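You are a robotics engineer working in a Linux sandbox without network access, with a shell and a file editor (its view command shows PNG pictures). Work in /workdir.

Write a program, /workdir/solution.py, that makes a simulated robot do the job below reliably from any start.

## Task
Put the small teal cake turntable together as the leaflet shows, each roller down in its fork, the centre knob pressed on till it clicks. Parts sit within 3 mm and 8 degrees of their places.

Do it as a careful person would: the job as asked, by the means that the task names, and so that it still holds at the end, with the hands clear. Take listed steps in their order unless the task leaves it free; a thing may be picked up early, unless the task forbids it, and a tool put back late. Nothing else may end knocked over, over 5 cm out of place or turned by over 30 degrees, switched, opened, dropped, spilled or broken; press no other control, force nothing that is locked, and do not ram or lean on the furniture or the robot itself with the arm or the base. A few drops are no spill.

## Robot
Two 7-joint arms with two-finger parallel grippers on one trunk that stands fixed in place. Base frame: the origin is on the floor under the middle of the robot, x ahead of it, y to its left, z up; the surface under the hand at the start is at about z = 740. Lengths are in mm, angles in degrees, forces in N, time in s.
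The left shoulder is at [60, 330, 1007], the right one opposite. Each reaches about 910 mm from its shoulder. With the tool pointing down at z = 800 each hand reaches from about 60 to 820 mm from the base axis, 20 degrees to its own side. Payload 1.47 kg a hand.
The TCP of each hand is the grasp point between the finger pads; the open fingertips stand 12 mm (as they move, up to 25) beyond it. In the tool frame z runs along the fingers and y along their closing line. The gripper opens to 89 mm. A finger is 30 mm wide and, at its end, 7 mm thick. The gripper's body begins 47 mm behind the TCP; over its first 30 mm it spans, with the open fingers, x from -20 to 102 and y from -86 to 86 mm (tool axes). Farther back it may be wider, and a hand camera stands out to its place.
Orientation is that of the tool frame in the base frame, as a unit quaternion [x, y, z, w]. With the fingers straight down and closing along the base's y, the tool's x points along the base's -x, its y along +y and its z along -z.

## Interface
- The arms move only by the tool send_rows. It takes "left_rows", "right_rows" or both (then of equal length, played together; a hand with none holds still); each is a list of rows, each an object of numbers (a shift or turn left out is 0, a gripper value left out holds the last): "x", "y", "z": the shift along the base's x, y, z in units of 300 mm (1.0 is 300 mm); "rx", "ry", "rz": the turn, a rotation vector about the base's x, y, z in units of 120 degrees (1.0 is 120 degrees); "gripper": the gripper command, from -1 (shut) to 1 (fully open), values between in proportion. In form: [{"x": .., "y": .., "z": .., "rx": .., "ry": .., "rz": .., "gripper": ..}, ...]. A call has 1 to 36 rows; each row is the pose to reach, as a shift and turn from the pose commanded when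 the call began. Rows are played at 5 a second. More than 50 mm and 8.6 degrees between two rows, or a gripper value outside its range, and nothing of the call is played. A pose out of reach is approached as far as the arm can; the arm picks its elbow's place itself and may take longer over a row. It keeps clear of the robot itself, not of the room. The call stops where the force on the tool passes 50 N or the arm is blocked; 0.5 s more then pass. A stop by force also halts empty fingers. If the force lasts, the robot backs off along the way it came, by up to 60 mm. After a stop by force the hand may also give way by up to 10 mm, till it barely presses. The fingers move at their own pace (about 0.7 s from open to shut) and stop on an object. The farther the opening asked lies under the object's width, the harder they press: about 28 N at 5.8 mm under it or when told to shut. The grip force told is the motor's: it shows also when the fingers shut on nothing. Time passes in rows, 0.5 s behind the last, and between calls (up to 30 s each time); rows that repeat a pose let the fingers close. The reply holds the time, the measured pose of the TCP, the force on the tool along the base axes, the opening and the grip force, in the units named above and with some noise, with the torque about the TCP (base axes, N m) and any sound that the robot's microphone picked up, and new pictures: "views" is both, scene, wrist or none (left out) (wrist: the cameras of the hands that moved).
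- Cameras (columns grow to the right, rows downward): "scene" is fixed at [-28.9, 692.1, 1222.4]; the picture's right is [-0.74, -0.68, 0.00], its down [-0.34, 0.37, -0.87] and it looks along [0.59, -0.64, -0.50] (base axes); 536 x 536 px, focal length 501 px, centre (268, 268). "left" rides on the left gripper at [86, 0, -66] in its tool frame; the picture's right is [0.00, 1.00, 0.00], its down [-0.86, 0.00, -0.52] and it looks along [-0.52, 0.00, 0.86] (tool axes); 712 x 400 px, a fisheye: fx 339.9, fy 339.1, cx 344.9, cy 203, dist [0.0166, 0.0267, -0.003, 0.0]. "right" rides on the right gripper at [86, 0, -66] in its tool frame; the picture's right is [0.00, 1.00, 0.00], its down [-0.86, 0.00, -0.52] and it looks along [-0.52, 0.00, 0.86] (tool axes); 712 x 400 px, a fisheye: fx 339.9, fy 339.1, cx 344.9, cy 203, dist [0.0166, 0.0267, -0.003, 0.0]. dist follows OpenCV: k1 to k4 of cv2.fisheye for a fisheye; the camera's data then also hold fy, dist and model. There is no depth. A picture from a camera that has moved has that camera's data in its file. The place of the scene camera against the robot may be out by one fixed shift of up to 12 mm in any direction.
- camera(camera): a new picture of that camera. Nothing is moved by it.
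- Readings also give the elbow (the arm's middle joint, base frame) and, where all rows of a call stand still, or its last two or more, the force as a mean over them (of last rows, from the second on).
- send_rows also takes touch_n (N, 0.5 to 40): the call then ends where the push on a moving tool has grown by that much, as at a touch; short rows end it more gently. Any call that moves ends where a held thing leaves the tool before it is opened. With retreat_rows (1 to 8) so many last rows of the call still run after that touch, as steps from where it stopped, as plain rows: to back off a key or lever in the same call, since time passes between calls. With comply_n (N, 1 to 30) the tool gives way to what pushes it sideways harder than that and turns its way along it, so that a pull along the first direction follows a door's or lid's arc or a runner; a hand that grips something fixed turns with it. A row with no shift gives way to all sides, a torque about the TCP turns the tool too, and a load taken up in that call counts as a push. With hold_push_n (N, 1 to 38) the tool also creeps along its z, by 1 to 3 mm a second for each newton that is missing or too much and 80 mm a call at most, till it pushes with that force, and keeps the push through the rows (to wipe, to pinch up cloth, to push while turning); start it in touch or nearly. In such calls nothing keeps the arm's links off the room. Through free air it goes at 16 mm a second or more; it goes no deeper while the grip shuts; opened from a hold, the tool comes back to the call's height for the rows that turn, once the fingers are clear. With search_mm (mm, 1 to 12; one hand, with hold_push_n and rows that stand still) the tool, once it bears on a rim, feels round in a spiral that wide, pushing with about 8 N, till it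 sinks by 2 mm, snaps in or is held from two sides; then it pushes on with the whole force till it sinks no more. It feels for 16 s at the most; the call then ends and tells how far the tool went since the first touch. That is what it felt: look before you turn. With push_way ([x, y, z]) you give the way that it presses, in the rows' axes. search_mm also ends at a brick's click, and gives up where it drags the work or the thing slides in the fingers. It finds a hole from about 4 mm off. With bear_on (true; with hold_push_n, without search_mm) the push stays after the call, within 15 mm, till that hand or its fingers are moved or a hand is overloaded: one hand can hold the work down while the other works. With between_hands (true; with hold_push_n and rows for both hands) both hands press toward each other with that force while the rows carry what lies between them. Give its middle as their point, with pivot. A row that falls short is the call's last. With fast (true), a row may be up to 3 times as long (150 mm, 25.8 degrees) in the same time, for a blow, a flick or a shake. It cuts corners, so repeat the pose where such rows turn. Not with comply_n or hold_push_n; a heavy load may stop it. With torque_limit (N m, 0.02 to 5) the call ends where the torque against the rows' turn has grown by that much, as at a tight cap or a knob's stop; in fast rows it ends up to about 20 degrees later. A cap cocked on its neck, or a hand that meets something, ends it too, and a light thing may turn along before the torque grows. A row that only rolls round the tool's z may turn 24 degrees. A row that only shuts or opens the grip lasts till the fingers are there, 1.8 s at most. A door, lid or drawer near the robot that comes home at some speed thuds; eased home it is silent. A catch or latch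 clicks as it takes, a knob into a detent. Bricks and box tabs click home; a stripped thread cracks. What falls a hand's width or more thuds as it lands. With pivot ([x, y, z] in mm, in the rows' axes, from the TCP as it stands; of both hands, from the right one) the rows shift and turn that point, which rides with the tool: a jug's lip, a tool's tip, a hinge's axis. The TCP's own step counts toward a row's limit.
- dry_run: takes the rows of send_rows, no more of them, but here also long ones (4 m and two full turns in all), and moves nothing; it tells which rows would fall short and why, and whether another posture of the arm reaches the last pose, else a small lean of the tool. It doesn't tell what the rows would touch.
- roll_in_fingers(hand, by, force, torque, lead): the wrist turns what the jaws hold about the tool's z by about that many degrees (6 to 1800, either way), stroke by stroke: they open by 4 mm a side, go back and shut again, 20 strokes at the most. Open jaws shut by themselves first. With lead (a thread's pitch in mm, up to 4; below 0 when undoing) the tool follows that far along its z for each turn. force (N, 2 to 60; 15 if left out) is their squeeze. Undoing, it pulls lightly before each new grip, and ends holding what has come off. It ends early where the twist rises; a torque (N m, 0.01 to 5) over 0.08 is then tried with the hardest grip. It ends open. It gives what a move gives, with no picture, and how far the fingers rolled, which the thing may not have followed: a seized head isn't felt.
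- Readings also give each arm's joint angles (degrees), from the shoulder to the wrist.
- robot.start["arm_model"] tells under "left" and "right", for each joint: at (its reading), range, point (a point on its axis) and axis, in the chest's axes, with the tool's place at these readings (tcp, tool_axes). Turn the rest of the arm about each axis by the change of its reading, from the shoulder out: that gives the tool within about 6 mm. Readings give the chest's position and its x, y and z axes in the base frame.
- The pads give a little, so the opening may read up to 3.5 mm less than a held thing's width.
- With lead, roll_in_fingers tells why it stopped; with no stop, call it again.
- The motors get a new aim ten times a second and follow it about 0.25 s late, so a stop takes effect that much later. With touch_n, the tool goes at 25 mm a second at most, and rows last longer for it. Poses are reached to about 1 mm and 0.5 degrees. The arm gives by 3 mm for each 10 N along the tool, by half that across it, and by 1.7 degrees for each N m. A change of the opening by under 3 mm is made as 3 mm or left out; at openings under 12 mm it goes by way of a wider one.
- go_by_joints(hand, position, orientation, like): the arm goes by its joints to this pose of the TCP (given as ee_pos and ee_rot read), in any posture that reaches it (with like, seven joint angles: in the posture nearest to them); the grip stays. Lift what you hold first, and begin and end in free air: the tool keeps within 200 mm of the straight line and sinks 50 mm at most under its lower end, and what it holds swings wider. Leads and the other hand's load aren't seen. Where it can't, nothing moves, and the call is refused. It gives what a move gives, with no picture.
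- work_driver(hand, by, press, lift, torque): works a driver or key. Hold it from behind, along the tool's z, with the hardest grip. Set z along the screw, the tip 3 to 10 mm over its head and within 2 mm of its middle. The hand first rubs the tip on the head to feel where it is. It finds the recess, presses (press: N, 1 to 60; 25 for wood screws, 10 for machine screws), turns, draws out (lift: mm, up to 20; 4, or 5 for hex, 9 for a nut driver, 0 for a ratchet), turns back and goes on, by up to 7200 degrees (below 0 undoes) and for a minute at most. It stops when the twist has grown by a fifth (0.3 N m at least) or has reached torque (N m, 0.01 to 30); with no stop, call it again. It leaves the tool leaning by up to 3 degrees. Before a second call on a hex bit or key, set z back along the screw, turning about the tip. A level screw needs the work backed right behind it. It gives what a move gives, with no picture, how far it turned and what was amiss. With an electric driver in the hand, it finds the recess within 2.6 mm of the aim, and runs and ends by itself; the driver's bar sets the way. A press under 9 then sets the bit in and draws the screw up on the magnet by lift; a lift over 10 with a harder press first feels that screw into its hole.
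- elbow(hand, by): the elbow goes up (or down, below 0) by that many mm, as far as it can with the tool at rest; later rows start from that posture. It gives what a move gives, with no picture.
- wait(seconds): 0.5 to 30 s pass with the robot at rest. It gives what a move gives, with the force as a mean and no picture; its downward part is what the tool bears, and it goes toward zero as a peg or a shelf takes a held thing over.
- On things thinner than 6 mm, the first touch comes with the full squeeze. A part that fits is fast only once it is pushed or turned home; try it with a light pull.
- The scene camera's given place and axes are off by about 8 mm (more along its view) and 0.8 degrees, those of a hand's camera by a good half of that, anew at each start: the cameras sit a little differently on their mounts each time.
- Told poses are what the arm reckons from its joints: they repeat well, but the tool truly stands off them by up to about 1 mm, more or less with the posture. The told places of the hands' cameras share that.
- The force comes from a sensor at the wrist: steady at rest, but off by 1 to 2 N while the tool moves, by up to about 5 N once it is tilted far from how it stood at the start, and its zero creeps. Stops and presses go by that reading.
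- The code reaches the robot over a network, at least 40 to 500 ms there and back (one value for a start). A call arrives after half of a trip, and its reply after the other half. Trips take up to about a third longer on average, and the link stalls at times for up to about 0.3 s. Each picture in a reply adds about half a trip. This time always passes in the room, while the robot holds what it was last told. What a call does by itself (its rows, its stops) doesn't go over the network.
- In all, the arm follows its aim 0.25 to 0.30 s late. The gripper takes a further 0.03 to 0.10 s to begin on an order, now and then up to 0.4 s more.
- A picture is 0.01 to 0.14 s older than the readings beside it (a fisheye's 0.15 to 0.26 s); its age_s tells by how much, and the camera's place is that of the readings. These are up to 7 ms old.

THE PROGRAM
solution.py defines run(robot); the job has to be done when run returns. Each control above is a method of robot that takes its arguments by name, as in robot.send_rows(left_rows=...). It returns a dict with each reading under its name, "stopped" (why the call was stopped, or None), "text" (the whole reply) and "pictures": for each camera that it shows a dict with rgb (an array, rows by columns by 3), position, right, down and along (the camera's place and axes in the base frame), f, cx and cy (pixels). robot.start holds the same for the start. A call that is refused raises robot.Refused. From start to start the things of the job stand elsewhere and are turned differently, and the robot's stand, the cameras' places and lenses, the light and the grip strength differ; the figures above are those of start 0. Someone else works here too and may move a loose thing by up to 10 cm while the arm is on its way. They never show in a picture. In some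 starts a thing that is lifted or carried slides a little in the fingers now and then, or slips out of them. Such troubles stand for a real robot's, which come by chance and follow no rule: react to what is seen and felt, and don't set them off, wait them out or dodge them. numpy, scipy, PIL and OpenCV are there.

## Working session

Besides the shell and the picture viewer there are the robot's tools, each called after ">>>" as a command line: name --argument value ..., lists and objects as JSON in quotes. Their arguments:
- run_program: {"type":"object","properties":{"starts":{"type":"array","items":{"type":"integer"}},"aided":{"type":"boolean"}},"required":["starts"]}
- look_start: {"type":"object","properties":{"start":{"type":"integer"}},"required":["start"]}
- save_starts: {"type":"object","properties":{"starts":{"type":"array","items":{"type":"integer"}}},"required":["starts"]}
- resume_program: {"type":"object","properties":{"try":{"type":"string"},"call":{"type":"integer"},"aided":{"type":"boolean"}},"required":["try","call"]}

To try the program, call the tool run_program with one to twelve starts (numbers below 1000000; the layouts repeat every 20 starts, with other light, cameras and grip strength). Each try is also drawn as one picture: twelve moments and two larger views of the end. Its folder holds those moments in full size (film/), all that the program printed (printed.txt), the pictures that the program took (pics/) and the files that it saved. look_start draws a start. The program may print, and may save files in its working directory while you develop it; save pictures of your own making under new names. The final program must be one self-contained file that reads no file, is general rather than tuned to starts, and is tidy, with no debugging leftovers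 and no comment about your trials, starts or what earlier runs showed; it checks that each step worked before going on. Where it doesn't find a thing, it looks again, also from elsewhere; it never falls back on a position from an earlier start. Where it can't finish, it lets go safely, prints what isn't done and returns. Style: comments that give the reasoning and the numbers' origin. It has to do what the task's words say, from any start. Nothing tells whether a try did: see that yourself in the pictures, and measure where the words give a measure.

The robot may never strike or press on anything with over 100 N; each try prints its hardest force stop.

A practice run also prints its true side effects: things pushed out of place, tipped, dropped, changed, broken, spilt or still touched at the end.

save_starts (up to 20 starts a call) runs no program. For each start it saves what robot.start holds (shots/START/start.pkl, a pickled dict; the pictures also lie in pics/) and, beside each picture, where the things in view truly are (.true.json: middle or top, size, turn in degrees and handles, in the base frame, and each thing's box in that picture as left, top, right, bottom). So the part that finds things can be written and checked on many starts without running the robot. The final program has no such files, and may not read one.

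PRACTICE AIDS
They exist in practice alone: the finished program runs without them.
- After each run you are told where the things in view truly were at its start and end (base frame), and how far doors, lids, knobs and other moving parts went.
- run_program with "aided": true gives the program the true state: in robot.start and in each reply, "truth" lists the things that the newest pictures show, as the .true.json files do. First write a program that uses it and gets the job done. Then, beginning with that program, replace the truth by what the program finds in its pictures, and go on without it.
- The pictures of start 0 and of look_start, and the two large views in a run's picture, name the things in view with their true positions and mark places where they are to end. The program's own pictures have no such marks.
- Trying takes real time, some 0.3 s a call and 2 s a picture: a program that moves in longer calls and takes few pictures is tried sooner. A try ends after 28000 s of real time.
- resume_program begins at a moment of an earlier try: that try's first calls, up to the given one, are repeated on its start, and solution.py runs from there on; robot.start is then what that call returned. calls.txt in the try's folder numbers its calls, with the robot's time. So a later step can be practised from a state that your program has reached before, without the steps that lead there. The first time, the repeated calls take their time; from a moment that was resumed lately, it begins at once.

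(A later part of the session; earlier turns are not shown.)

```bash
cd /workdir; sed -n 280,410p dev/p4_job.py; cat dev/footer.py; cat dev/t16.py; cat dev/ex22.py
```

```text
            hand.move(aimed(foot.place, *side))
            close.append(hand.look())
        foot, _ = fit(views + close, FOOT, foot, 10, 0.3, windows=(16, 10, 5, 3), calibrate=True)
        if any(THE_FOOT.fit([view], foot, 0.1, 0.1)[1] < SEEN for view in close):
            raise Mishap('the pictures of the foot do not agree')
        self.bench = Bench(foot, find_leaflet(views + close, foot))
        self.notice(views)

    def look_at(self, place, distance):
        """Pictures of a place from the two easiest sides that are far enough apart to tell heights."""
        outline, posts = hand_outline(OPEN), self.bench.posts()
        # Beside the leaflet, the hand has to stand to the left and see the place off its middle.
        sides = box(range(-45, 225, 10), (0, 12, 24), (0, 50))
        tools = [aimed(place + left * Y, distance, yaw, lean) for yaw, lean, left in sides]
        strains = np.array([self.strain(tool, place, outline, posts, 22) for tool in tools])
        strains += sides @ (0, 0.15, 0.1)
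        looks = np.array([place - tool(CAMERA_AT) for tool in tools])
        looks /= np.linalg.norm(looks, axis=1)[:, None]
        yaws = np.array([wrist_yaw(tool) for tool in tools])
        costs = strains + strains[:, None] + abs(yaws - yaws[:, None]) / 25
        costs[looks @ looks.T > math.cos(math.radians(23))] = np.inf
        views, pair = [], np.unravel_index(costs.argmin(), costs.shape)
        for index in sorted(pair, key=lambda index: abs(yaws[index] - wrist_yaw(self.hand.aim))):
            self.travel(tools[index], OPEN)
            views.append(self.hand.look())
        return views

    def notice(self, views, wanted=None):
        """Note where the parts still to be fitted are. Gives the poses of the wanted one."""
        bench, found = self.bench, []
        # The large ones first, as they tell where a small one can't be.
        for part in sorted({*self.left_to_fit(), wanted} - {None}, key=lambda part: -part.radius):
            poses = part.sight(views, bench.table, lambda place: bench.possible(part, place))
            if part is not A_ROLLER:
                poses = poses[:1]
            elif self.due is A_ROLLER:
                poses = [pose for pose in poses
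                         if all(np.linalg.norm(pose.place - fork.place) > 15 for fork in self.filled)]
            for pose in poses:
                bench.note(part, bench.rested(part, pose))
                if part is wanted:
                    found.append(bench.poses[part][0])
        return found

    def guesses(self, part):
        """Where a part may be: where it was last seen, then wherever a search of the table shows it."""
        bench = self.bench
        known = nearest_first([pose.place for pose in bench.poses[part]], bench.foot.place)
        yield from known
        # A look covers some 200 mm: two rows before the leaflet, and one look beside it.
        spots = np.vstack([box((-220, -80), (-440, -270, -100, 70, 230), (0,)), (40, 130, 0)])
        for spot in nearest_first(bench.leaflet(spots), known[0] if known else bench.foot.place):
            for pose in self.notice(self.look_at(spot, 270), part):
                yield pose.place

    def search(self, part):
        """The pose of a part, from two close views; None if it shows nowhere."""
        for place in self.guesses(part):
            for _ in range(3):
                poses = self.notice(self.look_at(place, 175 + 0.6 * part.radius), part)
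                if not poses:
                    break
                pose = min(poses, key=lambda pose: apart(pose.place, place))
                if apart(pose.place, place) < 25:
                    return self.which_end(pose) if part is THE_KNOB else pose
                if part is A_ROLLER:
                    self.bench.forget(part, place)
                place = pose.place
            if part is not THE_FOOT:
                self.bench.forget(part, place)
        return None

    def find(self, part):
        pose = self.search(part)
        if pose:
            return pose
        self.vain_searches += 1
        failure = Mishap if self.vain_searches < SEARCHES else Unfinished
        raise failure(f'the {part.name} is nowhere to be seen')

    def which_end(self, pose):
        """Look at one end of the knob, as it may have fallen on its side or its head."""
        tools = [aimed(pose.place, 180, bearing(pose.axis) + yaw, 12)
                 for yaw in (-30, 0, 30, 150, 180, 210)]
        self.travel(self.easiest(tools, OPEN, pose.place)[1], OPEN)
        return THE_KNOB.with_bore_below(self.hand.look(), pose)

    def on_spindle(self, part, views):
        """The pose of a part that is on its seat or has stuck on the way down to it; else None."""
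        seat = self.bench.seat(part)
        starts = [seat + lift * Z for lift in np.arange(0, part.rim + 1, 4)]
        if part is THE_CAGE:
            starts = [start.turned('z', yaw) for start in starts for yaw in range(0, 72, 12)]
        if part is THE_PLATTER:
            starts = [part.starts(views, start)[0][0] for start in starts]
        start, _ = best_of(part.fit(views[:1], start, 0.3, 3, windows=(5,)) for start in starts)
        pose, share = part.fit(views, start, 0.5, 3, 0.3)
        if share < 0.4 or apart(pose.place, seat.place) > 3 or pose.place[2] < seat.place[2] - 3:
            return None
        self.bench.note(part, pose)
        return pose

    def is_high(self, part, pose):
        """A knob that has not snapped stands only 2 mm high, too little to be sure of by sight."""
        if part is THE_KNOB:
            return not (self.hand.heard_snap or part is self.felt_home)
        return part is not self.felt_home and pose.place[2] > self.bench.seat(part).place[2] + SEATED

    def empty_forks(self, views):
        cage, seat = self.bench.poses[THE_CAGE][0], self.bench.seat(THE_CAGE)
        empty, self.filled = [], []
        for fork in THE_CAGE.forks(cage.at_height(seat.place[2])):
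            roller, share = A_ROLLER.fit(views, fork, 1, 3, 3)
            if share > 0.35 and in_fork(roller, fork):
                self.filled.append(fork)
                self.bench.forget(A_ROLLER, fork.place)
            else:
                empty.append(fork)
        return sorted(empty, key=lambda fork: abs(turn_to_load(fork)))

    def follow(self, views):
        """Follow the turntable by its track, or by the platter that hides that. False if it is gone."""
        bench = self.bench
        part = THE_PLATTER if self.due is THE_KNOB else THE_FOOT
        before = bench.poses[part][0]
        pose, share = part.fit(views, before, 4, 0.1)
        if share < 0.22:    # cage, rollers and fingers may hide three quarters of the track
            return False
        bench.note(part, pose)
        bench.note(THE_FOOT, Pose(pose.place).at_height(bench.table + TRACK_H))
        return True


# ---- development hooks
import pickle as _pickle, time as _time, sys as _sys
np.set_printoptions(precision=2, suppress=True, linewidth=200)
def show(p): return f'[{p.place[0]:.1f} {p.place[1]:.1f} {p.place[2]:.1f} tilt {p.tilt:.0f} to {bearing(p.axis):.0f} yaw {p.yaw:.0f}]'
_run, _look, _call = run, Hand.look, Hand.call
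_views, _log = [], []
def note(*a): _log.append('## ' + ' '.join(map(str, a)))
def _look2(self):
    v = _look(self)
    _views.append(dict(rgb=v.rgb.astype(np.uint8), position=v.place, right=v.axes[:, 0], down=v.axes[:, 1], along=v.axes[:, 2], f=v.focal[0], fy=v.focal[1],
                       cx=v.centre[0], cy=v.centre[1], dist=v.dist, tcp=self.pose.place, quat=Rotation.from_matrix(self.pose.axes).as_quat(), w=self.opening, mount=self.mount.copy(), time=self.reply['time']))
    _log.append(f'    view {len(_views) - 1}')
    return v
def _call2(self, control, **o):
    try: return _call(self, control, **o)
    finally:
        r = self.reply; rows = o.pop(self.side + '_rows', [])
        if o != {'seconds': 0.5}:
            extra = [l for l in r['text'].split('\n') if not l.startswith(('time', 'left_', 'right_', 'chest', 'left joints', 'right joints', 'stops so'))]
            lean = math.degrees(math.asin(-self.pose.axes[2, 0]))
            _log.append(f"{r['time']:.1f} {self.side[0]} n{len(rows)} {'joints' if 'like' in o else o or ''} at {self.pose.place} yaw {wrist_yaw(self.pose):.0f} lean {lean:.0f} f {self.force} w {self.opening} j {np.round(self.joints).astype(int).tolist()} {' | '.join(extra)}")
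_print = print
def print(*a):
    t = ' '.join(map(str, a)); _print(t[:110]); note(t)
Hand.look, Hand.call = _look2, _call2
def _after(cls, name, report):
    old = getattr(cls, name)
    def new(*a, **o):
        r = old(*a, **o); f = _sys._getframe(1)
        report(r, f.f_code.co_name, f.f_locals, *a)
        return r
    setattr(cls, name, new)
def _fitted(r, who, L, part, views, pose, *a):
    if who in ('pick', 'on_spindle', 'empty_forks', 'follow', 'has_slid', 'take_stock'):
        note(' ', who, part.name, (r[0].place - L.get('seat' if who == 'on_spindle' else '', pose).place).round(1), round(angle_between(r[0].axis, pose.axis), 1), round(r[1], 2))
_after(Part, 'fit', _fitted)
_after(Job, 'take_stock', lambda r, w, L, j, x: note('calibrated', j.hand.mount, show(j.bench.foot), 'leaflet', show(j.bench.leaflet), 'wall', round(j.bench.wall), {p.name: len(q) for p, q in j.bench.poses.items()}))
_after(Job, 'search', lambda r, w, L, j, part: note('  found', part.name, r and show(r)))
_after(Job, 'next_step', lambda r, w, L, j: r and note(r[0].name, 'stuck' if r[2] else '' if r[1] else 'aside', round(j.hand.reply['time'])))
_after(Job, 'choose_grip', lambda held, w, L, j, part, pose, seat: note('  grip room', round(j.bench.room((pose @ held.inverse())(hand_outline(part.width_in(held) + 10)))), 'yaw', round(wrist_yaw(pose @ held.inverse())), 'lean', round(upright_lean(part, held)), held.place.round(1)))
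_after(Job, 'check_grip', lambda r, w, L, j: w == 'insert' and note('  lowered', (j.hand.pose.place - L['tool'].place).round(1), j.hand.force))
_after(Hand, 'press', lambda r, w, L, h, f: note('  pressed', w, f, (h.pose.place - L['tool'].place).round(1), 'lift', w == 'press_home' and round(h.pose.place[2] - L['reach'] - L['self'].bench.seat(L['part']).place[2], 1), h.heard_snap))
def run(robot):
    t0 = _time.process_time()
    try: _run(robot)
    finally:
        _log.append(f'## cpu {_time.process_time() - t0:.0f}')
        _pickle.dump(_views, open('views.pkl', 'wb')); open('log.txt', 'w').write('\n'.join(_log) + '\n')
# offline planner check with a kinematic mock hand
from tv import *
import sys
exec(open('p3_hand.py').read()+open('p4_job.py').read())
_p=print; msgs=[]; DEBUG=len(sys.argv)<3
def print(*a): msgs.append(' '.join(map(str,a)))
class Mock:
    def __init__(s,job): s.job=job; s.aim=s.pose=HOME; s.opening=OPEN; s.least=99; s.rows=0; s.swing=99; s.far=0
    def move(s,*goals,step=40,**o):
        for g in goals:
            s.rows+=len(between(s.aim,g,step))
            for t in between(s.aim,g,2):
                s.least=min(s.least,s.true.room(t(dense(s.opening))))
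                w=t(FOREARM_END)-SHOULDER; s.swing=min(s.swing,wrist_yaw(t)-bearing(w)); s.far=max(s.far,np.linalg.norm(w))
            s.aim=s.pose=g
    def grip(s,o): s.opening=o
    def look(s): return None
_d={}
def dense(o):
    if o not in _d: _d[o]=hand_outline(o)
    return _d[o]
names={'bronze bush':THE_BUSH,'roller cage':THE_CAGE,'turntable roller':A_ROLLER,'small platter':THE_PLATTER,'centre knob':THE_KNOB}
for s in map(int,sys.argv[1:]):
    T=truth(s); L=[t for t in T if t['name']=='turntable leaflet'][0]
    fr=Pose((*L['centre'][:2],740)).turned('z',L['yaw']+90)@Pose((-72.5,210,0))
    ft=[t for t in T if t['name']=='turntable foot'][0]
    job=Job.__new__(Job); job.part=job.held=None; job.mishaps=0; job.hand=h=Mock(job)
    job.bench=b=h.true=Bench(Pose((*ft['centre'][:2],760.3)),fr)
    for t in T:
        p=names.get(t['name'])
        if p is A_ROLLER: b.note(p,b.rested(p,Pose(t['centre'],turn('ZY',(t['yaw']+90,90)))))
        elif p: b.note(p,Pose((*t['centre'][:2],740+p.below)).turned('z',t['yaw']))
    out=[]; t0=time.time()
    for p in [THE_BUSH,THE_CAGE]+[A_ROLLER]*5+[THE_PLATTER,THE_KNOB]:
        h.least=h.swing=99; h.far=0
        job.look_at(b.foot.place+15*Z,220)
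        pose=min(b.poses[p],key=lambda q:apart(q.place,b.foot.place))
        job.look_at(pose.place,175+0.6*p.radius); l1,sw1=h.least,h.swing; h.least=h.swing=99
        seat=job.forks()[5-len(b.poses[p])] if p is A_ROLLER else b.seat(p)
        held=job.choose_grip(p,pose,seat); tool=pose@held.inverse()
        job.travel(tool+28*Z,p.width_in(held)+10); h.move(tool); h.grip(p.width_in(held)); job.part,job.held=p,held; b.forget(p,pose.place); job.rise()
        st,tl=job.placing(p,held,seat); job.travel(tl+(SPINDLE_H+10+p.below-p.seat)*Z); h.move(tl)
        job.part=None; h.grip(p.width_in(held)+10)
        if p is not A_ROLLER: b.note(p,tl@held)
        job.rise()
        roll=math.degrees(math.asin(tool.axes[2,1])); lean=upright_lean(p,held)
        out.append(f"{p.name[0]}:look{l1:.0f}/{sw1:.0f} room{h.least:.0f}/{h.swing:.0f}"+(f" L{lean:.0f}o{held.place[0]:.0f}r{roll:.0f}" if abs(roll)+abs(lean)+abs(held.place[0])>1 and p is not THE_PLATTER else '')+('F' if by_faces(held) else '')+(f' far{h.far:.0f}' if h.far>680 else ''))
    _p(s,' | '.join(out),f'rows {h.rows} {time.time()-t0:.0f}s')

# ---- experiment: forced drops in mid-carry
_insert, _send, _armed, _rng = Job.insert, Hand.send, [], []
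DROPS = {THE_BUSH: [(15, 80), (0, 50)], THE_CAGE: [(60, 120), (15, 70)], A_ROLLER: [(0, 50), (-25, 25)], THE_PLATTER: [(90, 150), (10, 80)], THE_KNOB: [(20, 100)]}
def insert(job, seat):
    if not _rng: _rng.append(np.random.default_rng(int(abs(job.bench.foot.place[0]) * 1000)))
    if DROPS[job.part]:
        _armed[:] = [job, seat.place, _rng[0].uniform(*DROPS[job.part].pop(0))]
    try: return _insert(job, seat)
    finally: _armed.clear()
def send(hand, rows, **o):
    if _armed and 'x' in rows[0] and not o:
        job, place, dist = _armed
        at = [hand.aim.place + 300 * np.array([r['x'], r['y'], r['z']]) for r in rows]
        ks = [k for k, p in enumerate(at) if apart(p, place) < max(dist, 0) + 12]
        if ks:
            _armed.clear(); k = ks[0]
            rows = [dict(r) for r in (rows + rows[-1:] * 3)[:k + 3]]
            for r in rows[max(0, k - 1):]: r['gripper'] = (job.part.width + 12) / 44.5 - 1
            _send(hand, rows); _send(hand, [{'gripper': (job.part.width - 7) / 44.5 - 1}])
            return f'FORCED DROP of {job.part.name} at {dist:.0f}'
    return _send(hand, rows, **o)
Job.insert, Hand.send = insert, send
```

```bash
cd /workdir; cat dev/p2_vision.py
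```

```text
# ---------------------------------------------------------------------------------- pictures

MAP_STEP = 1.5          # mm per pixel of the pictures redrawn as seen from above


class View:
    """A hand camera's picture, with the geometry to go between pixels and the room."""

    def __init__(self, picture, hand):
        self.hand = hand
        self.rgb = picture['rgb'].astype(np.float32)
        u, _, vt = np.linalg.svd(np.column_stack([picture[k] for k in ('right', 'down', 'along')]))
        self.axes, self.place = u @ vt, np.array(picture['position'], float)
        self.focal = np.array([picture['f'], picture['fy']])
        self.centre = np.array([picture['cx'], picture['cy']])
        self.dist = picture['dist']
        self.colours = {}
        self.free = self._mask_fingers(hand)

    def project(self, points, mount=None):
        """Pixels of points. mount is the camera's shift and turn from its given place."""
        mount = self.hand.mount if mount is None else mount
        q = ((points - self.place) @ self.axes - mount[:3]) @ turn('xyz', mount[3:])
        off_axis = np.hypot(q[..., 0], q[..., 1]) + 1e-9
        angle = np.arctan2(off_axis, q[..., 2])
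        bent = angle * np.polyval([*self.dist[::-1], 1.0], angle ** 2)
        return q[..., :2] * (bent / off_axis)[..., None] * self.focal + self.centre

    def _mask_fingers(self, hand):
        """Where the picture shows the room: not the fingers and their links, not the lens' rim."""
        free = (self.rgb.max(axis=2) > 0).astype(np.uint8)
        free = cv2.erode(cv2.morphologyEx(free, cv2.MORPH_CLOSE, np.ones((15, 15))), np.ones((7, 7)))
        inner, tip = hand.opening / 2, tip_reach(hand.opening)
        for side in (-1, 1):
            pad = box((-16, 16), (side * (inner - 0.5), side * (inner + 9)), (tip - 45, tip + 1))
            link = box((-17, 19), (side * inner, side * (inner + 28)), (tip - 60, tip - 36))
            for piece in (pad, link):
                pixels = self.project(hand.pose(piece)).round().astype(np.int32)
                cv2.fillConvexPoly(free, cv2.convexHull(pixels), 0)
        return cv2.erode(free, np.ones((5, 5)), borderValue=0).astype(np.float32)

    def colour(self, name):
        """How much of a colour each pixel has. Mostly as ratios, so that the light drops out."""
        if name not in self.colours:
            r, g, b = cv2.split(cv2.GaussianBlur(self.rgb, (0, 0), 0.7) + 6)
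            self.colours[name] = {
                'teal': lambda: (g - r) / (g + r),
                # A pure ratio would spread the pink into the black of the forks.
                'pink': lambda: 3.3 * (r + b - 2 * g) / (r + b + 2 * g + 400),
                'wood': lambda: (r - b) / (r + b),
                'gold': lambda: self._yellower_than_wood((r + g) / 2, b),
                'dark': lambda: -0.3 * np.log(r + g + b),
                # Dark and colourless: a shadow is dark too, but keeps the colour of its ground.
                'black': lambda: self.colour('dark') - 1.5 * np.hypot(r - g, r - b) / (r + g + b + 30),
            }[name]()
        return self.colours[name]

    def _yellower_than_wood(self, yellow, blue):
        """Bronze lacks blue by the same amount on its bright top and its dark side."""
        wood = (self.colour('wood') > 0.12) & (yellow > np.percentile(yellow, 30))
        if not wood.any():
            return np.zeros_like(yellow)
        lack = np.median((blue / yellow)[wood]) * yellow - blue
        return np.maximum(1.5 * lack / np.median(yellow[wood]), -0.2)

    def shows(self, points):
        return sample(self.free, self.project(points)) > 0.99

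    def read(self, colour, points):
        return sample(self.colour(colour), self.project(points))

    def from_above(self, colour, z):
        """The picture redrawn on the level z: its points, their colour, and which are in sight."""
        along = self.axes[:, 2]
        middle = self.place + along * (z - self.place[2]) / along[2]
        steps = np.arange(-200, 201) * MAP_STEP
        plane = middle + steps[:, None, None] * Y + steps[:, None] * X
        pixels = self.project(plane).astype(np.float32)
        return (plane, cv2.remap(self.colour(colour), pixels, None, cv2.INTER_LINEAR),
                cv2.remap(self.free, pixels, None, cv2.INTER_NEAREST))

    def eye(self):
        return self.place + self.axes @ self.hand.mount[:3]


def sample(image, pixels):
    """The image between its pixels; 0 outside it."""
    return ndimage.map_coordinates(image, [pixels[..., 1], pixels[..., 0]], order=1)


# ------------------------------------------------------------------------------------ shapes

class Rings:
    """Flat circles, each (centre, radius, colour, side, half).

    side is 1 where the colour lies inside the circle, else -1. half is 1 or -1 where only the
    half near to or far from the camera shows as an edge, else 0.
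    """

    def __init__(self, circles):
        self.circles = circles

    def outline(self, view, pose):
        """Points of the part, the picture's direction out of the colour there, and the colour."""
        edges = []
        for centre, radius, colour, side, half in self.circles:
            points = circle(radius, count=int(24 + radius)) + centre
            pixels = view.project(pose(points))
            along = np.roll(pixels, -1, axis=0) - np.roll(pixels, 1, axis=0)
            normals = along[:, ::-1] * (1, -1) / np.linalg.norm(along, axis=1)[:, None]
            outward = np.sign(np.sum(normals * (pixels - pixels.mean(axis=0))))
            keep = half * (points - centre) @ (pose.inverse()(view.place) - centre) >= 0
            edges.append((points[keep], normals[keep] * outward * side, colour))
        return edges


class Solid:
    """A part of one colour made of convex pieces. Its outline below 'floor' may be hidden."""

    def __init__(self, colour, pieces, floor=-np.inf):
        self.colour, self.pieces, self.floor = colour, pieces, floor

    def outline(self, view, pose):
        covered = np.zeros(view.free.shape, np.uint8)
        points, normals = [], []
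        for piece in self.pieces:
            pixels = view.project(pose(piece))
            order = cv2.convexHull(pixels.astype(np.float32), returnPoints=False)[:, 0]
            cv2.fillConvexPoly(covered, (pixels[order] * 16).round().astype(np.int32), 1, shift=4)
            loop = np.append(order, order[0])
            sides = np.diff(pixels[loop], axis=0)
            lengths = np.linalg.norm(sides, axis=1) + 1e-9
            ends = np.append(0, np.cumsum(lengths))
            at = np.arange(1.0, ends[-1], 2.5)          # a point every 2.5 pixels
            side = np.searchsorted(ends, at) - 1
            points.append(np.column_stack([np.interp(at, ends, c) for c in piece[loop].T]))
            normals.append(sides[side][:, ::-1] * (1, -1) / lengths[side][:, None])
        points, normals = np.vstack(points), np.vstack(normals)
        pixels = view.project(pose(points))
        keep = points @ pose.axes[2] > self.floor
        for beyond in (2.0, 3.5):                       # only edges against the background
            keep &= sample(covered, pixels + beyond * normals) == 0
        return [(points[keep], normals[keep], self.colour)]


def turned_piece(*profile):
    return np.vstack([circle(radius, z) for radius, z in profile])


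def cage_pieces():
    """The hub and five arms; each fork is two cheeks, two side bars and four posts."""
    arm = [box((17, 42), (-3.8, 3.8), (0, 5))]
    for side in (-1, 1):
        cheek = (FORK_R + side * 7, FORK_R + side * 10.8)
        arm.append(box(cheek, (-15, 15), (0, 7.2)))
        arm.append(box((44, 60), (side * 12, side * 15), (0, 4.5)))
        post = ((3, 7), (11, 7), (7.8, 16.8), (5, 16.8), (3, 12))
        arm += [np.array([[r, way * t, z] for r in cheek for t, z in post]) for way in (-1, 1)]
    pieces = [piece @ turn('z', 72 * k).T for k in range(5) for piece in arm]
    return [piece - 9 * Z for piece in [turned_piece((18, 0), (18, 17.4)), *pieces]]


# The foot's origin is the middle of its track, the platter's the middle of its top, and that of
# the others their centre. The platter has two raised teal rings; through its finger holes the
# dark shows between the near top edge and the far bottom edge of its 8 mm plate.
FOOT = Rings([((0, 0, 0), 44.0, 'teal', 1, 0), ((0, 0, 0), 60.0, 'teal', -1, 0)])
PLATTER = Rings([((0, 0, 0.8), radius, 'teal', side, 0)
                 for radius, side in ((58.4, -1), (63.7, 1), (78.4, -1), (83.7, 1))]
                + [((0, at, z), 14.0, 'dark', 1, half)
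                   for at in (-HOLE_AT, HOLE_AT) for z, half in ((0, 1), (-8, -1))])
BUSH = Solid('gold', [turned_piece((9.8, -9.5), (11, -8.3), (11, 8.3), (9.8, 9.5))])
KNOB = Solid('teal', [turned_piece((11, -7.5), (11, 5.5), (9, 7.5))])
CAGE = Solid('black', cage_pieces())
ROLLER = Solid('pink', [turned_piece((10, -6), (11, -5), (11, 5), (10, 6))],
               floor=-6.0)                              # the rest may be in a pocket or a fork


# ----------------------------------------------------------------------------------- fitting

EDGE_STEP = 0.05        # least change of a colour over two pixels that counts as an edge
EDGE_NOISE = 1.5        # pixels; more than one edge's scatter, as neighbours share their errors
MOUNT_SPREAD = (5, 5, 5, 0.5, 0.5, 0.5)      # the error of a hand camera's given place and axes
SEEN = 0.45             # share of its outline that a part shows even beside and behind others


def find_edges(view, shape, pose, window, mount=None):
    """Look across the expected outline, window pixels either way, for the colour's steepest drop.

    Gives the part's points, the normals, the edges' pixels, and how many points were in sight.
    """
    steps = np.arange(-window - 1, window + 1.01, 0.25)
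    middles = steps[4:-4]
    found, in_sight = [], 0
    for points, normals, colour in shape.outline(view, pose):
        pixels = view.project(pose(points), mount)
        across = pixels[:, None] + normals[:, None] * steps[:, None]
        free = sample(view.free, across).min(axis=1, initial=1) > 0.99
        profile = sample(view.colour(colour), across)
        drop = profile[:, :-8] - profile[:, 8:]
        peak, at = drop.max(axis=1), drop.argmax(axis=1)
        weight = np.clip(drop - 0.6 * peak[:, None], 0, None) * (abs(middles - middles[at, None]) < 2.1)
        offset = weight @ middles / (weight.sum(axis=1) + 1e-9)
        good = free & (peak > EDGE_STEP) & (at > 0) & (at < len(middles) - 1)
        found.append((points[good], normals[good], (pixels + normals * offset[:, None])[good]))
        in_sight += free.sum()
    return *(np.vstack(column) for column in zip(*found)), in_sight


def fit(views, shape, pose, sideways, height, tilt=0, spin=0, windows=(8, 6, 4, 3), calibrate=False):
    """Move a shape onto its edges in the views; with calibrate, the camera's mount too.

    sideways, height, tilt and spin tell how far the pose may be off (0: it is known). Gives the
    pose and the share of the outline within 1.2 pixels of an edge, in the worst of the views.
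    """
    hand = views[0].hand
    # The unknowns: the pose's shift and turn, the mount, and the pixels by which blur swells it.
    first = np.array([*np.zeros(6), *hand.mount, 0.0])
    spread = np.array([sideways, sideways, height, tilt, tilt, spin,
                       *np.multiply(MOUNT_SPREAD, calibrate), 0.3])
    free, now = np.flatnonzero(spread), first.copy()

    def pose_at(state):
        return (pose + state[:3]).turned('xyz', state[3:6])

    def misses(state):
        moved = pose_at(state)
        return [np.sum((view.project(moved(points), state[6:12]) - pixels) * normals, axis=1) + state[12]
                for view, (points, normals, pixels, _) in zip(views, edges)]

    for window in windows:
        edges = [find_edges(view, shape, pose_at(now), window, now[6:12]) for view in views]
        miss = np.concatenate(misses(now))
        slopes = np.column_stack([(np.concatenate(misses(now + 0.01 * np.eye(13)[i])) - miss) / 0.01
                                  for i in free])
        prior, step = spread[free] ** -2, np.zeros(len(free))
        for scale in np.geomspace(window, window / 4, 8):      # stray edges count ever less
            weight = 1 / (1 + ((miss + slopes @ step) / scale) ** 2) / EDGE_NOISE ** 2
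            step = -np.linalg.solve(slopes.T * weight @ slopes + np.diag(prior),
                                    slopes.T * weight @ miss + prior * (now - first)[free])
        now[free] += step
    share = min(np.sum(abs(miss) < 1.2) / max(in_sight, 20)
                for miss, (*_, in_sight) in zip(misses(now), edges))
    if calibrate:
        hand.mount = now[6:12]
    return pose_at(now), share


def best_of(fits):
    return max(fits, key=lambda result: result[1])


# ------------------------------------------------------------------------------------- parts

# A hold is the tool's lean, the part's place across the fingers' width, and the tool's roll to
# the side. Leaning fingers reach deep enough with their lower corner only, and beside another
# thing they have to stand aside. A fallen part is taken so that the wrist can stand it up.
HOLDS = ((0, 0, 0), (0, 7, 0), (0, -7, 0), (10, 6, 0), (18, 8, 0), (25, 8, 0), (-12, -7, 0))
TURNING_HOLDS = ((20, -1, 0), (-50, -6, 0), (0, 0, 0), (0, 7, 0), (0, -7, 0))


def by_faces(held):
    """Whether the fingers close along a held part's axis."""
    return abs(held.axis[1]) > 0.9


class Part:
    """A kind of part. Unless a kind says otherwise it is small, round and stands upright.

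    colour, contrast       what it stands out by, and about half of what a true one gives
    radius, below, above   its extent from its origin
    width, gap             what the fingers close on, and their tips' height above its underside
    seat                   its origin above the track when it is in place
    rim                    stopped higher than this above its seat, it has not found its way in
    push, thumb            the push that the grip bears, and the opening for pressing on its top
    """

    tilt = 0                    # of its axis when it is in place
    either_way = False          # whether its two ends are alike
    spins = range(0, 360, 10)   # the turns about its axis at which the fingers fit it
    holds = HOLDS
    sure = SEEN                 # the share of its outline that tells it from other things
    pattern_turns = (0,)
    pattern_heights = (0,)      # above its place on the table; a plain spot is found at any

    def depth(self, pose, up=Z):
        """How far the part reaches down from its origin."""
        along = abs(pose.axis @ up)
        return self.below * along + self.radius * math.sqrt(max(0.0, 1 - along ** 2))

    def askew(self, pose):
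        return abs(pose.tilt - self.tilt) > 12

    def posts(self, pose):
        """The part as upright cylinders that the hand has to miss: place, radius, top."""
        return [(pose.place, self.radius, pose.place[2] + self.depth(pose) + self.above - self.below)]

    def outline(self):
        """Points on its faces, too close together for the spindle to pass unnoticed."""
        radii = np.linspace(0, self.radius, 2 + int(self.radius / 20))
        return np.vstack([circle(radius, z, 1 + int(radius))
                          for radius in radii for z in (-self.below, self.above)])

    def width_in(self, held):
        """Between the fingers, given its pose in the tool frame."""
        return self.width

    def grips(self, pose):
        """For each way to hold the part, the poses of the tool that take it so."""
        holds, gap = self.holds, self.gap
        if pose.tilt < 30:
            frames = [pose.turned('z', spin) for spin in self.spins]
        else:       # the fingers close level, across the axis
            yaws = self.spins if pose.tilt > 155 else bearing(pose.axis) + np.array([0, 180])
            frames = [Pose(pose.place).turned('z', yaw) for yaw in yaws]
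            if self.askew(pose):
                holds, gap = TURNING_HOLDS, 2.5
        depth = self.depth(pose, frames[0].axis) - gap
        return [[frame @ grip_pose(*hold, depth, self.width) for frame in frames] for hold in holds]

    def pattern(self, radius, angle):
        """Where, seen from above, the part has its colour and where it has not."""
        return radius < 12, (radius > 20) & (radius < 26)

    def starts(self, views, pose):
        """Poses to fit from, each with how far its tilt may be off: upright, then lying."""
        return [(Pose(pose.place), 0.3)] + [(Pose(pose.place, turn('ZY', (yaw, 90))), 12)
                                            for yaw in range(0, 180, 30)]

    def candidates(self, view, z):
        """Rough poses, the clearest first, of what looks like this part with its origin at z."""
        plane, colour, seen = view.from_above(self.colour, z)
        # Less of the colour than the table has is no contrast, or a gap in the cage would be gold.
        colour = np.maximum(colour, np.median(colour[seen > 0])) * seen

        def mean_under(mask):
            kernel = mask.astype(np.float32) / mask.sum()
            total, cover = (cv2.filter2D(image, -1, kernel, borderType=cv2.BORDER_CONSTANT)
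                            for image in (colour, seen))
            return np.where(cover > 0.55, total / np.maximum(cover, 0.55), np.nan)

        span = int(max(self.radius + 8, 27) / MAP_STEP)
        y, x = np.mgrid[-span:span + 1, -span:span + 1] * MAP_STEP
        scores = []
        for yaw in self.pattern_turns:
            inside, outside = self.pattern(np.hypot(x, y), np.degrees(np.arctan2(y, x)) - yaw)
            scores.append(np.nan_to_num(mean_under(inside) - mean_under(outside)))
        best, turns = np.max(scores, axis=0), np.take(self.pattern_turns, np.argmax(scores, axis=0))
        peaks = np.argwhere((best > self.contrast) & (best == ndimage.maximum_filter(best, span)))
        peaks = sorted(map(tuple, peaks), key=lambda peak: -best[peak])[:12]
        return [Pose(plane[peak]).turned('z', turns[peak]) for peak in peaks]

    def fit(self, views, pose, sideways, height, tilt=0, **options):
        return fit(views, self.shape, pose, sideways, height, tilt, 10 * (self.radius > 50), **options)

    def match(self, views, pose):
        """The best fit of this part near a rough place, however it lies."""
        return best_of(self.fit(views, start, 5, 5, tilt) for start, tilt in self.starts(views, pose))

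    def sight(self, views, table, possible):
        """Poses of this part, the surest first, where the rays of two views meet at a possible place."""
        found, tried = [], []
        for height in self.pattern_heights:
            rays = [(view, pose) for view in views
                    for pose in self.candidates(view, table + self.below + height)]
            for (view, pose), (other, other_pose) in itertools.combinations(rays, 2):
                if view is other or apart(pose.place, other_pose.place) > 60:
                    continue
                place, miss = crossing(view.eye(), pose.place, other.eye(), other_pose.place)
                too_low = max(0, table + self.below - place[2])     # rough rays may meet in the table
                if (miss < 7 and too_low < 20 and possible(place + too_low * Z)
                        and all(np.linalg.norm(place - earlier) > 12 for earlier in tried)):
                    tried.append(place)
                    pose, share = self.match([view, other], Pose(place, pose.axes))
                    if (share > self.sure and possible(pose.place)
                            and all(apart(pose.place, p.place) > 12 for p, _ in found)):
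                        found.append((pose, share))
            if found:
                break
        return [pose for pose, _ in sorted(found, key=lambda result: -result[1])]


def crossing(start, through, other_start, other_through):
    """Where two rays pass nearest to each other, and by how much they miss."""
    ways = np.column_stack([through - start, other_start - other_through])
    lengths = np.linalg.lstsq(ways, other_start - start, rcond=None)[0]
    one, other = start + lengths[0] * ways[:, 0], other_start - lengths[1] * ways[:, 1]
    return (one + other) / 2, np.linalg.norm(one - other)


class Foot(Part):
    name, shape, colour, contrast = 'foot', FOOT, 'teal', 0.12
    radius, below, above, seat = 80.0, TRACK_H, 0.0, 0.0

    def posts(self, pose):
        return super().posts(pose) + [(pose.place, 6.0, pose.place[2] + SPINDLE_H)]

    def pattern(self, radius, angle):
        return (abs(radius - 33) < 7) | (abs(radius - 69) < 5), abs(radius - 52) < 5

    def starts(self, views, pose):
        return [(pose, 0)]


class Bush(Part):
    name, shape, colour, contrast, sure = 'bush', BUSH, 'gold', 0.05, 0.6
    radius, below, above, width, gap = 11.0, 9.5, 9.5, 22.0, 3.0
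    seat, rim, push, thumb = 9.5, 36.0, 22.0, 14.0
    either_way = True


class Cage(Part):
    """Taken by its hub, above the arms."""

    name, shape, colour, contrast = 'cage', CAGE, 'black', 0.2
    radius, below, above, width, gap = 65.0, 9.0, 9.0, 36.0, 7.0
    seat, rim, push, thumb = 9.0, 17.0, 22.0, 24.0
    pattern_turns, pattern_heights = range(0, 72, 6), (0, 25)

    def forks(self, pose):
        """The poses of the five rollers in it."""
        return [pose.turned('z', 72 * k) @ Pose((FORK_R, 0, 2), turn('y', 90)) for k in range(5)]

    def posts(self, pose):
        return [(pose.place, 18.0, pose.place[2] + 9)] + [(fork.place, 19.0, fork.place[2] + 11)
                                                          for fork in self.forks(pose)]

    def pattern(self, radius, angle):
        angle = np.radians(wrap(angle, 72))
        out, across = radius * np.cos(angle), abs(radius * np.sin(angle))
        inside = (radius < 17) | ((out < 63) & (across < np.where(out < 41, 3.5, 14)))
        return inside, (radius > 24) & (radius < 70) & (across > np.where(out < 37, 9, 20))

    def starts(self, views, pose):
        return [(pose, 0.3), (pose, 10)]


class Roller(Part):
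    """Taken by its faces, which centres it where the fork is narrow, or near the wall by its tread.

    Either way the grip is so high that the fingertips clear the holder and the fork.
    """

    name, shape, colour, contrast = 'roller', ROLLER, 'pink', 0.1
    radius, below, above, width, gap = 11.0, 6.0, 6.0, 22.0, 5.5
    seat, rim, push, thumb = 11.0, 7.0, 0.0, 0.0
    tilt, either_way = 90, True
    # On the round tread the tool may roll, which takes its knuckles away from the leaflet's edge.
    holds = HOLDS + tuple((*hold, roll) for hold in ((0, 0), (0, 7), (10, 8)) for roll in (-7, 7))

    def width_in(self, held):
        return self.below + self.above if by_faces(held) else self.width

    def grips(self, pose):
        """Those by the tread, and those by the faces with the fingertips just above the axle."""
        frames = [Pose(pose.place).turned('z', bearing(pose.axis) + yaw) for yaw in (90, 270)]
        reach = tip_reach(self.below + self.above) + 4.5        # 2 clear of the 5 mm axle
        holds = [Pose((offset, 0, reach), tool_axes(0, lean).T).inverse()
                 for lean, offset in ((0, 0), (-45, -4)) if not self.askew(pose)]
        return super().grips(pose) + [[frame @ hold for frame in frames] for hold in holds]

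    def starts(self, views, pose):
        """On its tread, or tipped over onto the end of its axle, which then stands at 43 degrees."""
        return [(Pose(pose.place, turn('ZY', (yaw, tilt))), 12)
                for tilt, turns in ((90, 180), (43, 360)) for yaw in range(0, turns, 45)]


class Platter(Part):
    """The 30 mm fingers are wider than its finger holes, so they lean and dip one corner in."""

    name, shape, colour, contrast, sure = 'platter', PLATTER, 'teal', 0.06, 0.3
    radius, below, above, width, gap = 95.0, 18.0, 1.0, 34.0, 13.5
    seat, rim, push, thumb = 30.7, 16.0, 10.0, 14.0
    spins, holds = (0, 180), ((-35, -13.7, 0),)

    def candidates(self, view, z):
        """Each thin teal line that is one of its rings tells its place and tilt."""
        plane, colour, seen = view.from_above(self.colour, z)
        thin = cv2.morphologyEx(colour, cv2.MORPH_TOPHAT, np.ones((9, 9))) * seen > self.contrast
        lines, _ = ndimage.label(thin & (colour > 0))
        eye, poses = view.eye(), []

        def pose_at(state):
            return Pose(state[:3], turn('xy', state[3:]))

        def misses(state, points, radius):
            pose, rays = pose_at(state), points - eye
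            hits = eye + rays * ((pose.place - eye) @ pose.axis / (rays @ pose.axis))[:, None]
            return np.linalg.norm(hits - pose.place, axis=1) - radius

        for line in np.flatnonzero(np.bincount(lines.ravel()) > 350)[1:]:    # about half a ring
            points = plane[lines == line][::7]
            for radius in (61, 81):
                ring = least_squares(misses, [*points.mean(axis=0), 0, 0], args=(points, radius),
                                     loss='soft_l1', max_nfev=30)
                if np.median(abs(ring.fun)) < 2.5 and -20 < ring.x[2] - z < 70:
                    poses.append(pose_at(ring.x))
        return poses

    def starts(self, views, pose):
        """The rings don't tell where the finger holes are, so go round and look for the dark."""
        ring = pose(circle(HOLE_AT, -4, 180))
        dark = sum(view.read('dark', ring) * view.shows(ring) for view in views)
        seen = sum(view.shows(ring) for view in views)
        dark = (dark[:90] + dark[90:]) / np.maximum(seen[:90] + seen[90:], 1)
        dark = ndimage.gaussian_filter1d(np.where(dark, dark, dark.min()), 6, mode='wrap')
        return [(pose.turned('z', 2 * dark.argmax() - 90), 5)]


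class Knob(Part):
    """Its snap takes more than the grip bears, so it is set down first and then pressed from above."""

    name, shape, colour, contrast, sure = 'knob', KNOB, 'teal', 0.15, 0.6
    radius, below, above, width, gap = 11.0, 7.5, 7.5, 22.0, 3.0
    seat, rim, push, thumb = 39.5, 14.0, 0.0, 0.0

    def with_bore_below(self, view, pose):
        """The outline hardly tells its ends apart, but the bore is darker than its rim by about 0.2."""
        if pose.axis @ (view.place - pose.place) < 0:
            pose = pose.turned('x', 180)
        middle, rim = (view.read('dark', pose(circle(radius, self.above))) for radius in (2.5, 7.5))
        return pose.turned('x', 180) if np.percentile(middle, 80) > np.median(rim) + 0.09 else pose


THE_FOOT, THE_BUSH, THE_CAGE, A_ROLLER, THE_PLATTER, THE_KNOB = (
    kind() for kind in (Foot, Bush, Cage, Roller, Platter, Knob))


def find_leaflet(views, foot):
    """The left end of the leaflet's lower edge, with y along that edge.

    The edge is the longest straight line behind the foot with wood before it and paper behind.
    """
    xs, ys = np.arange(70, 320, 2.0), np.arange(-150, 400, 3.0)
    best, corner = 0.0, None
    for yaw in np.arange(-9, 9.1, 1.5):
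        frame = Pose(foot.place - TRACK_H * Z).turned('z', yaw)
        before, behind = (frame(box(xs + side, ys, (0,))) for side in (-2.5, 2.5))
        votes = 0
        for view in views:
            # Wood and paper differ by about 0.2 in this colour; half of that decides.
            paler = np.clip(view.read('wood', before) - view.read('wood', behind), 0, 0.2)
            votes = votes + (paler - 0.1) * view.shows(before) * view.shows(behind)
        runs = np.cumsum(votes.reshape(len(xs), len(ys)), axis=1)
        if runs.max() > best:
            best, (i, j) = runs.max(), np.unravel_index(runs.argmax(), runs.shape)
            corner = frame @ Pose((xs[i], ys[j] + 1.5, 0))
    if best < 3:        # 30 clear votes, or 90 mm of the edge in one picture
        raise Mishap('the leaflet is not in sight')
    return corner
```

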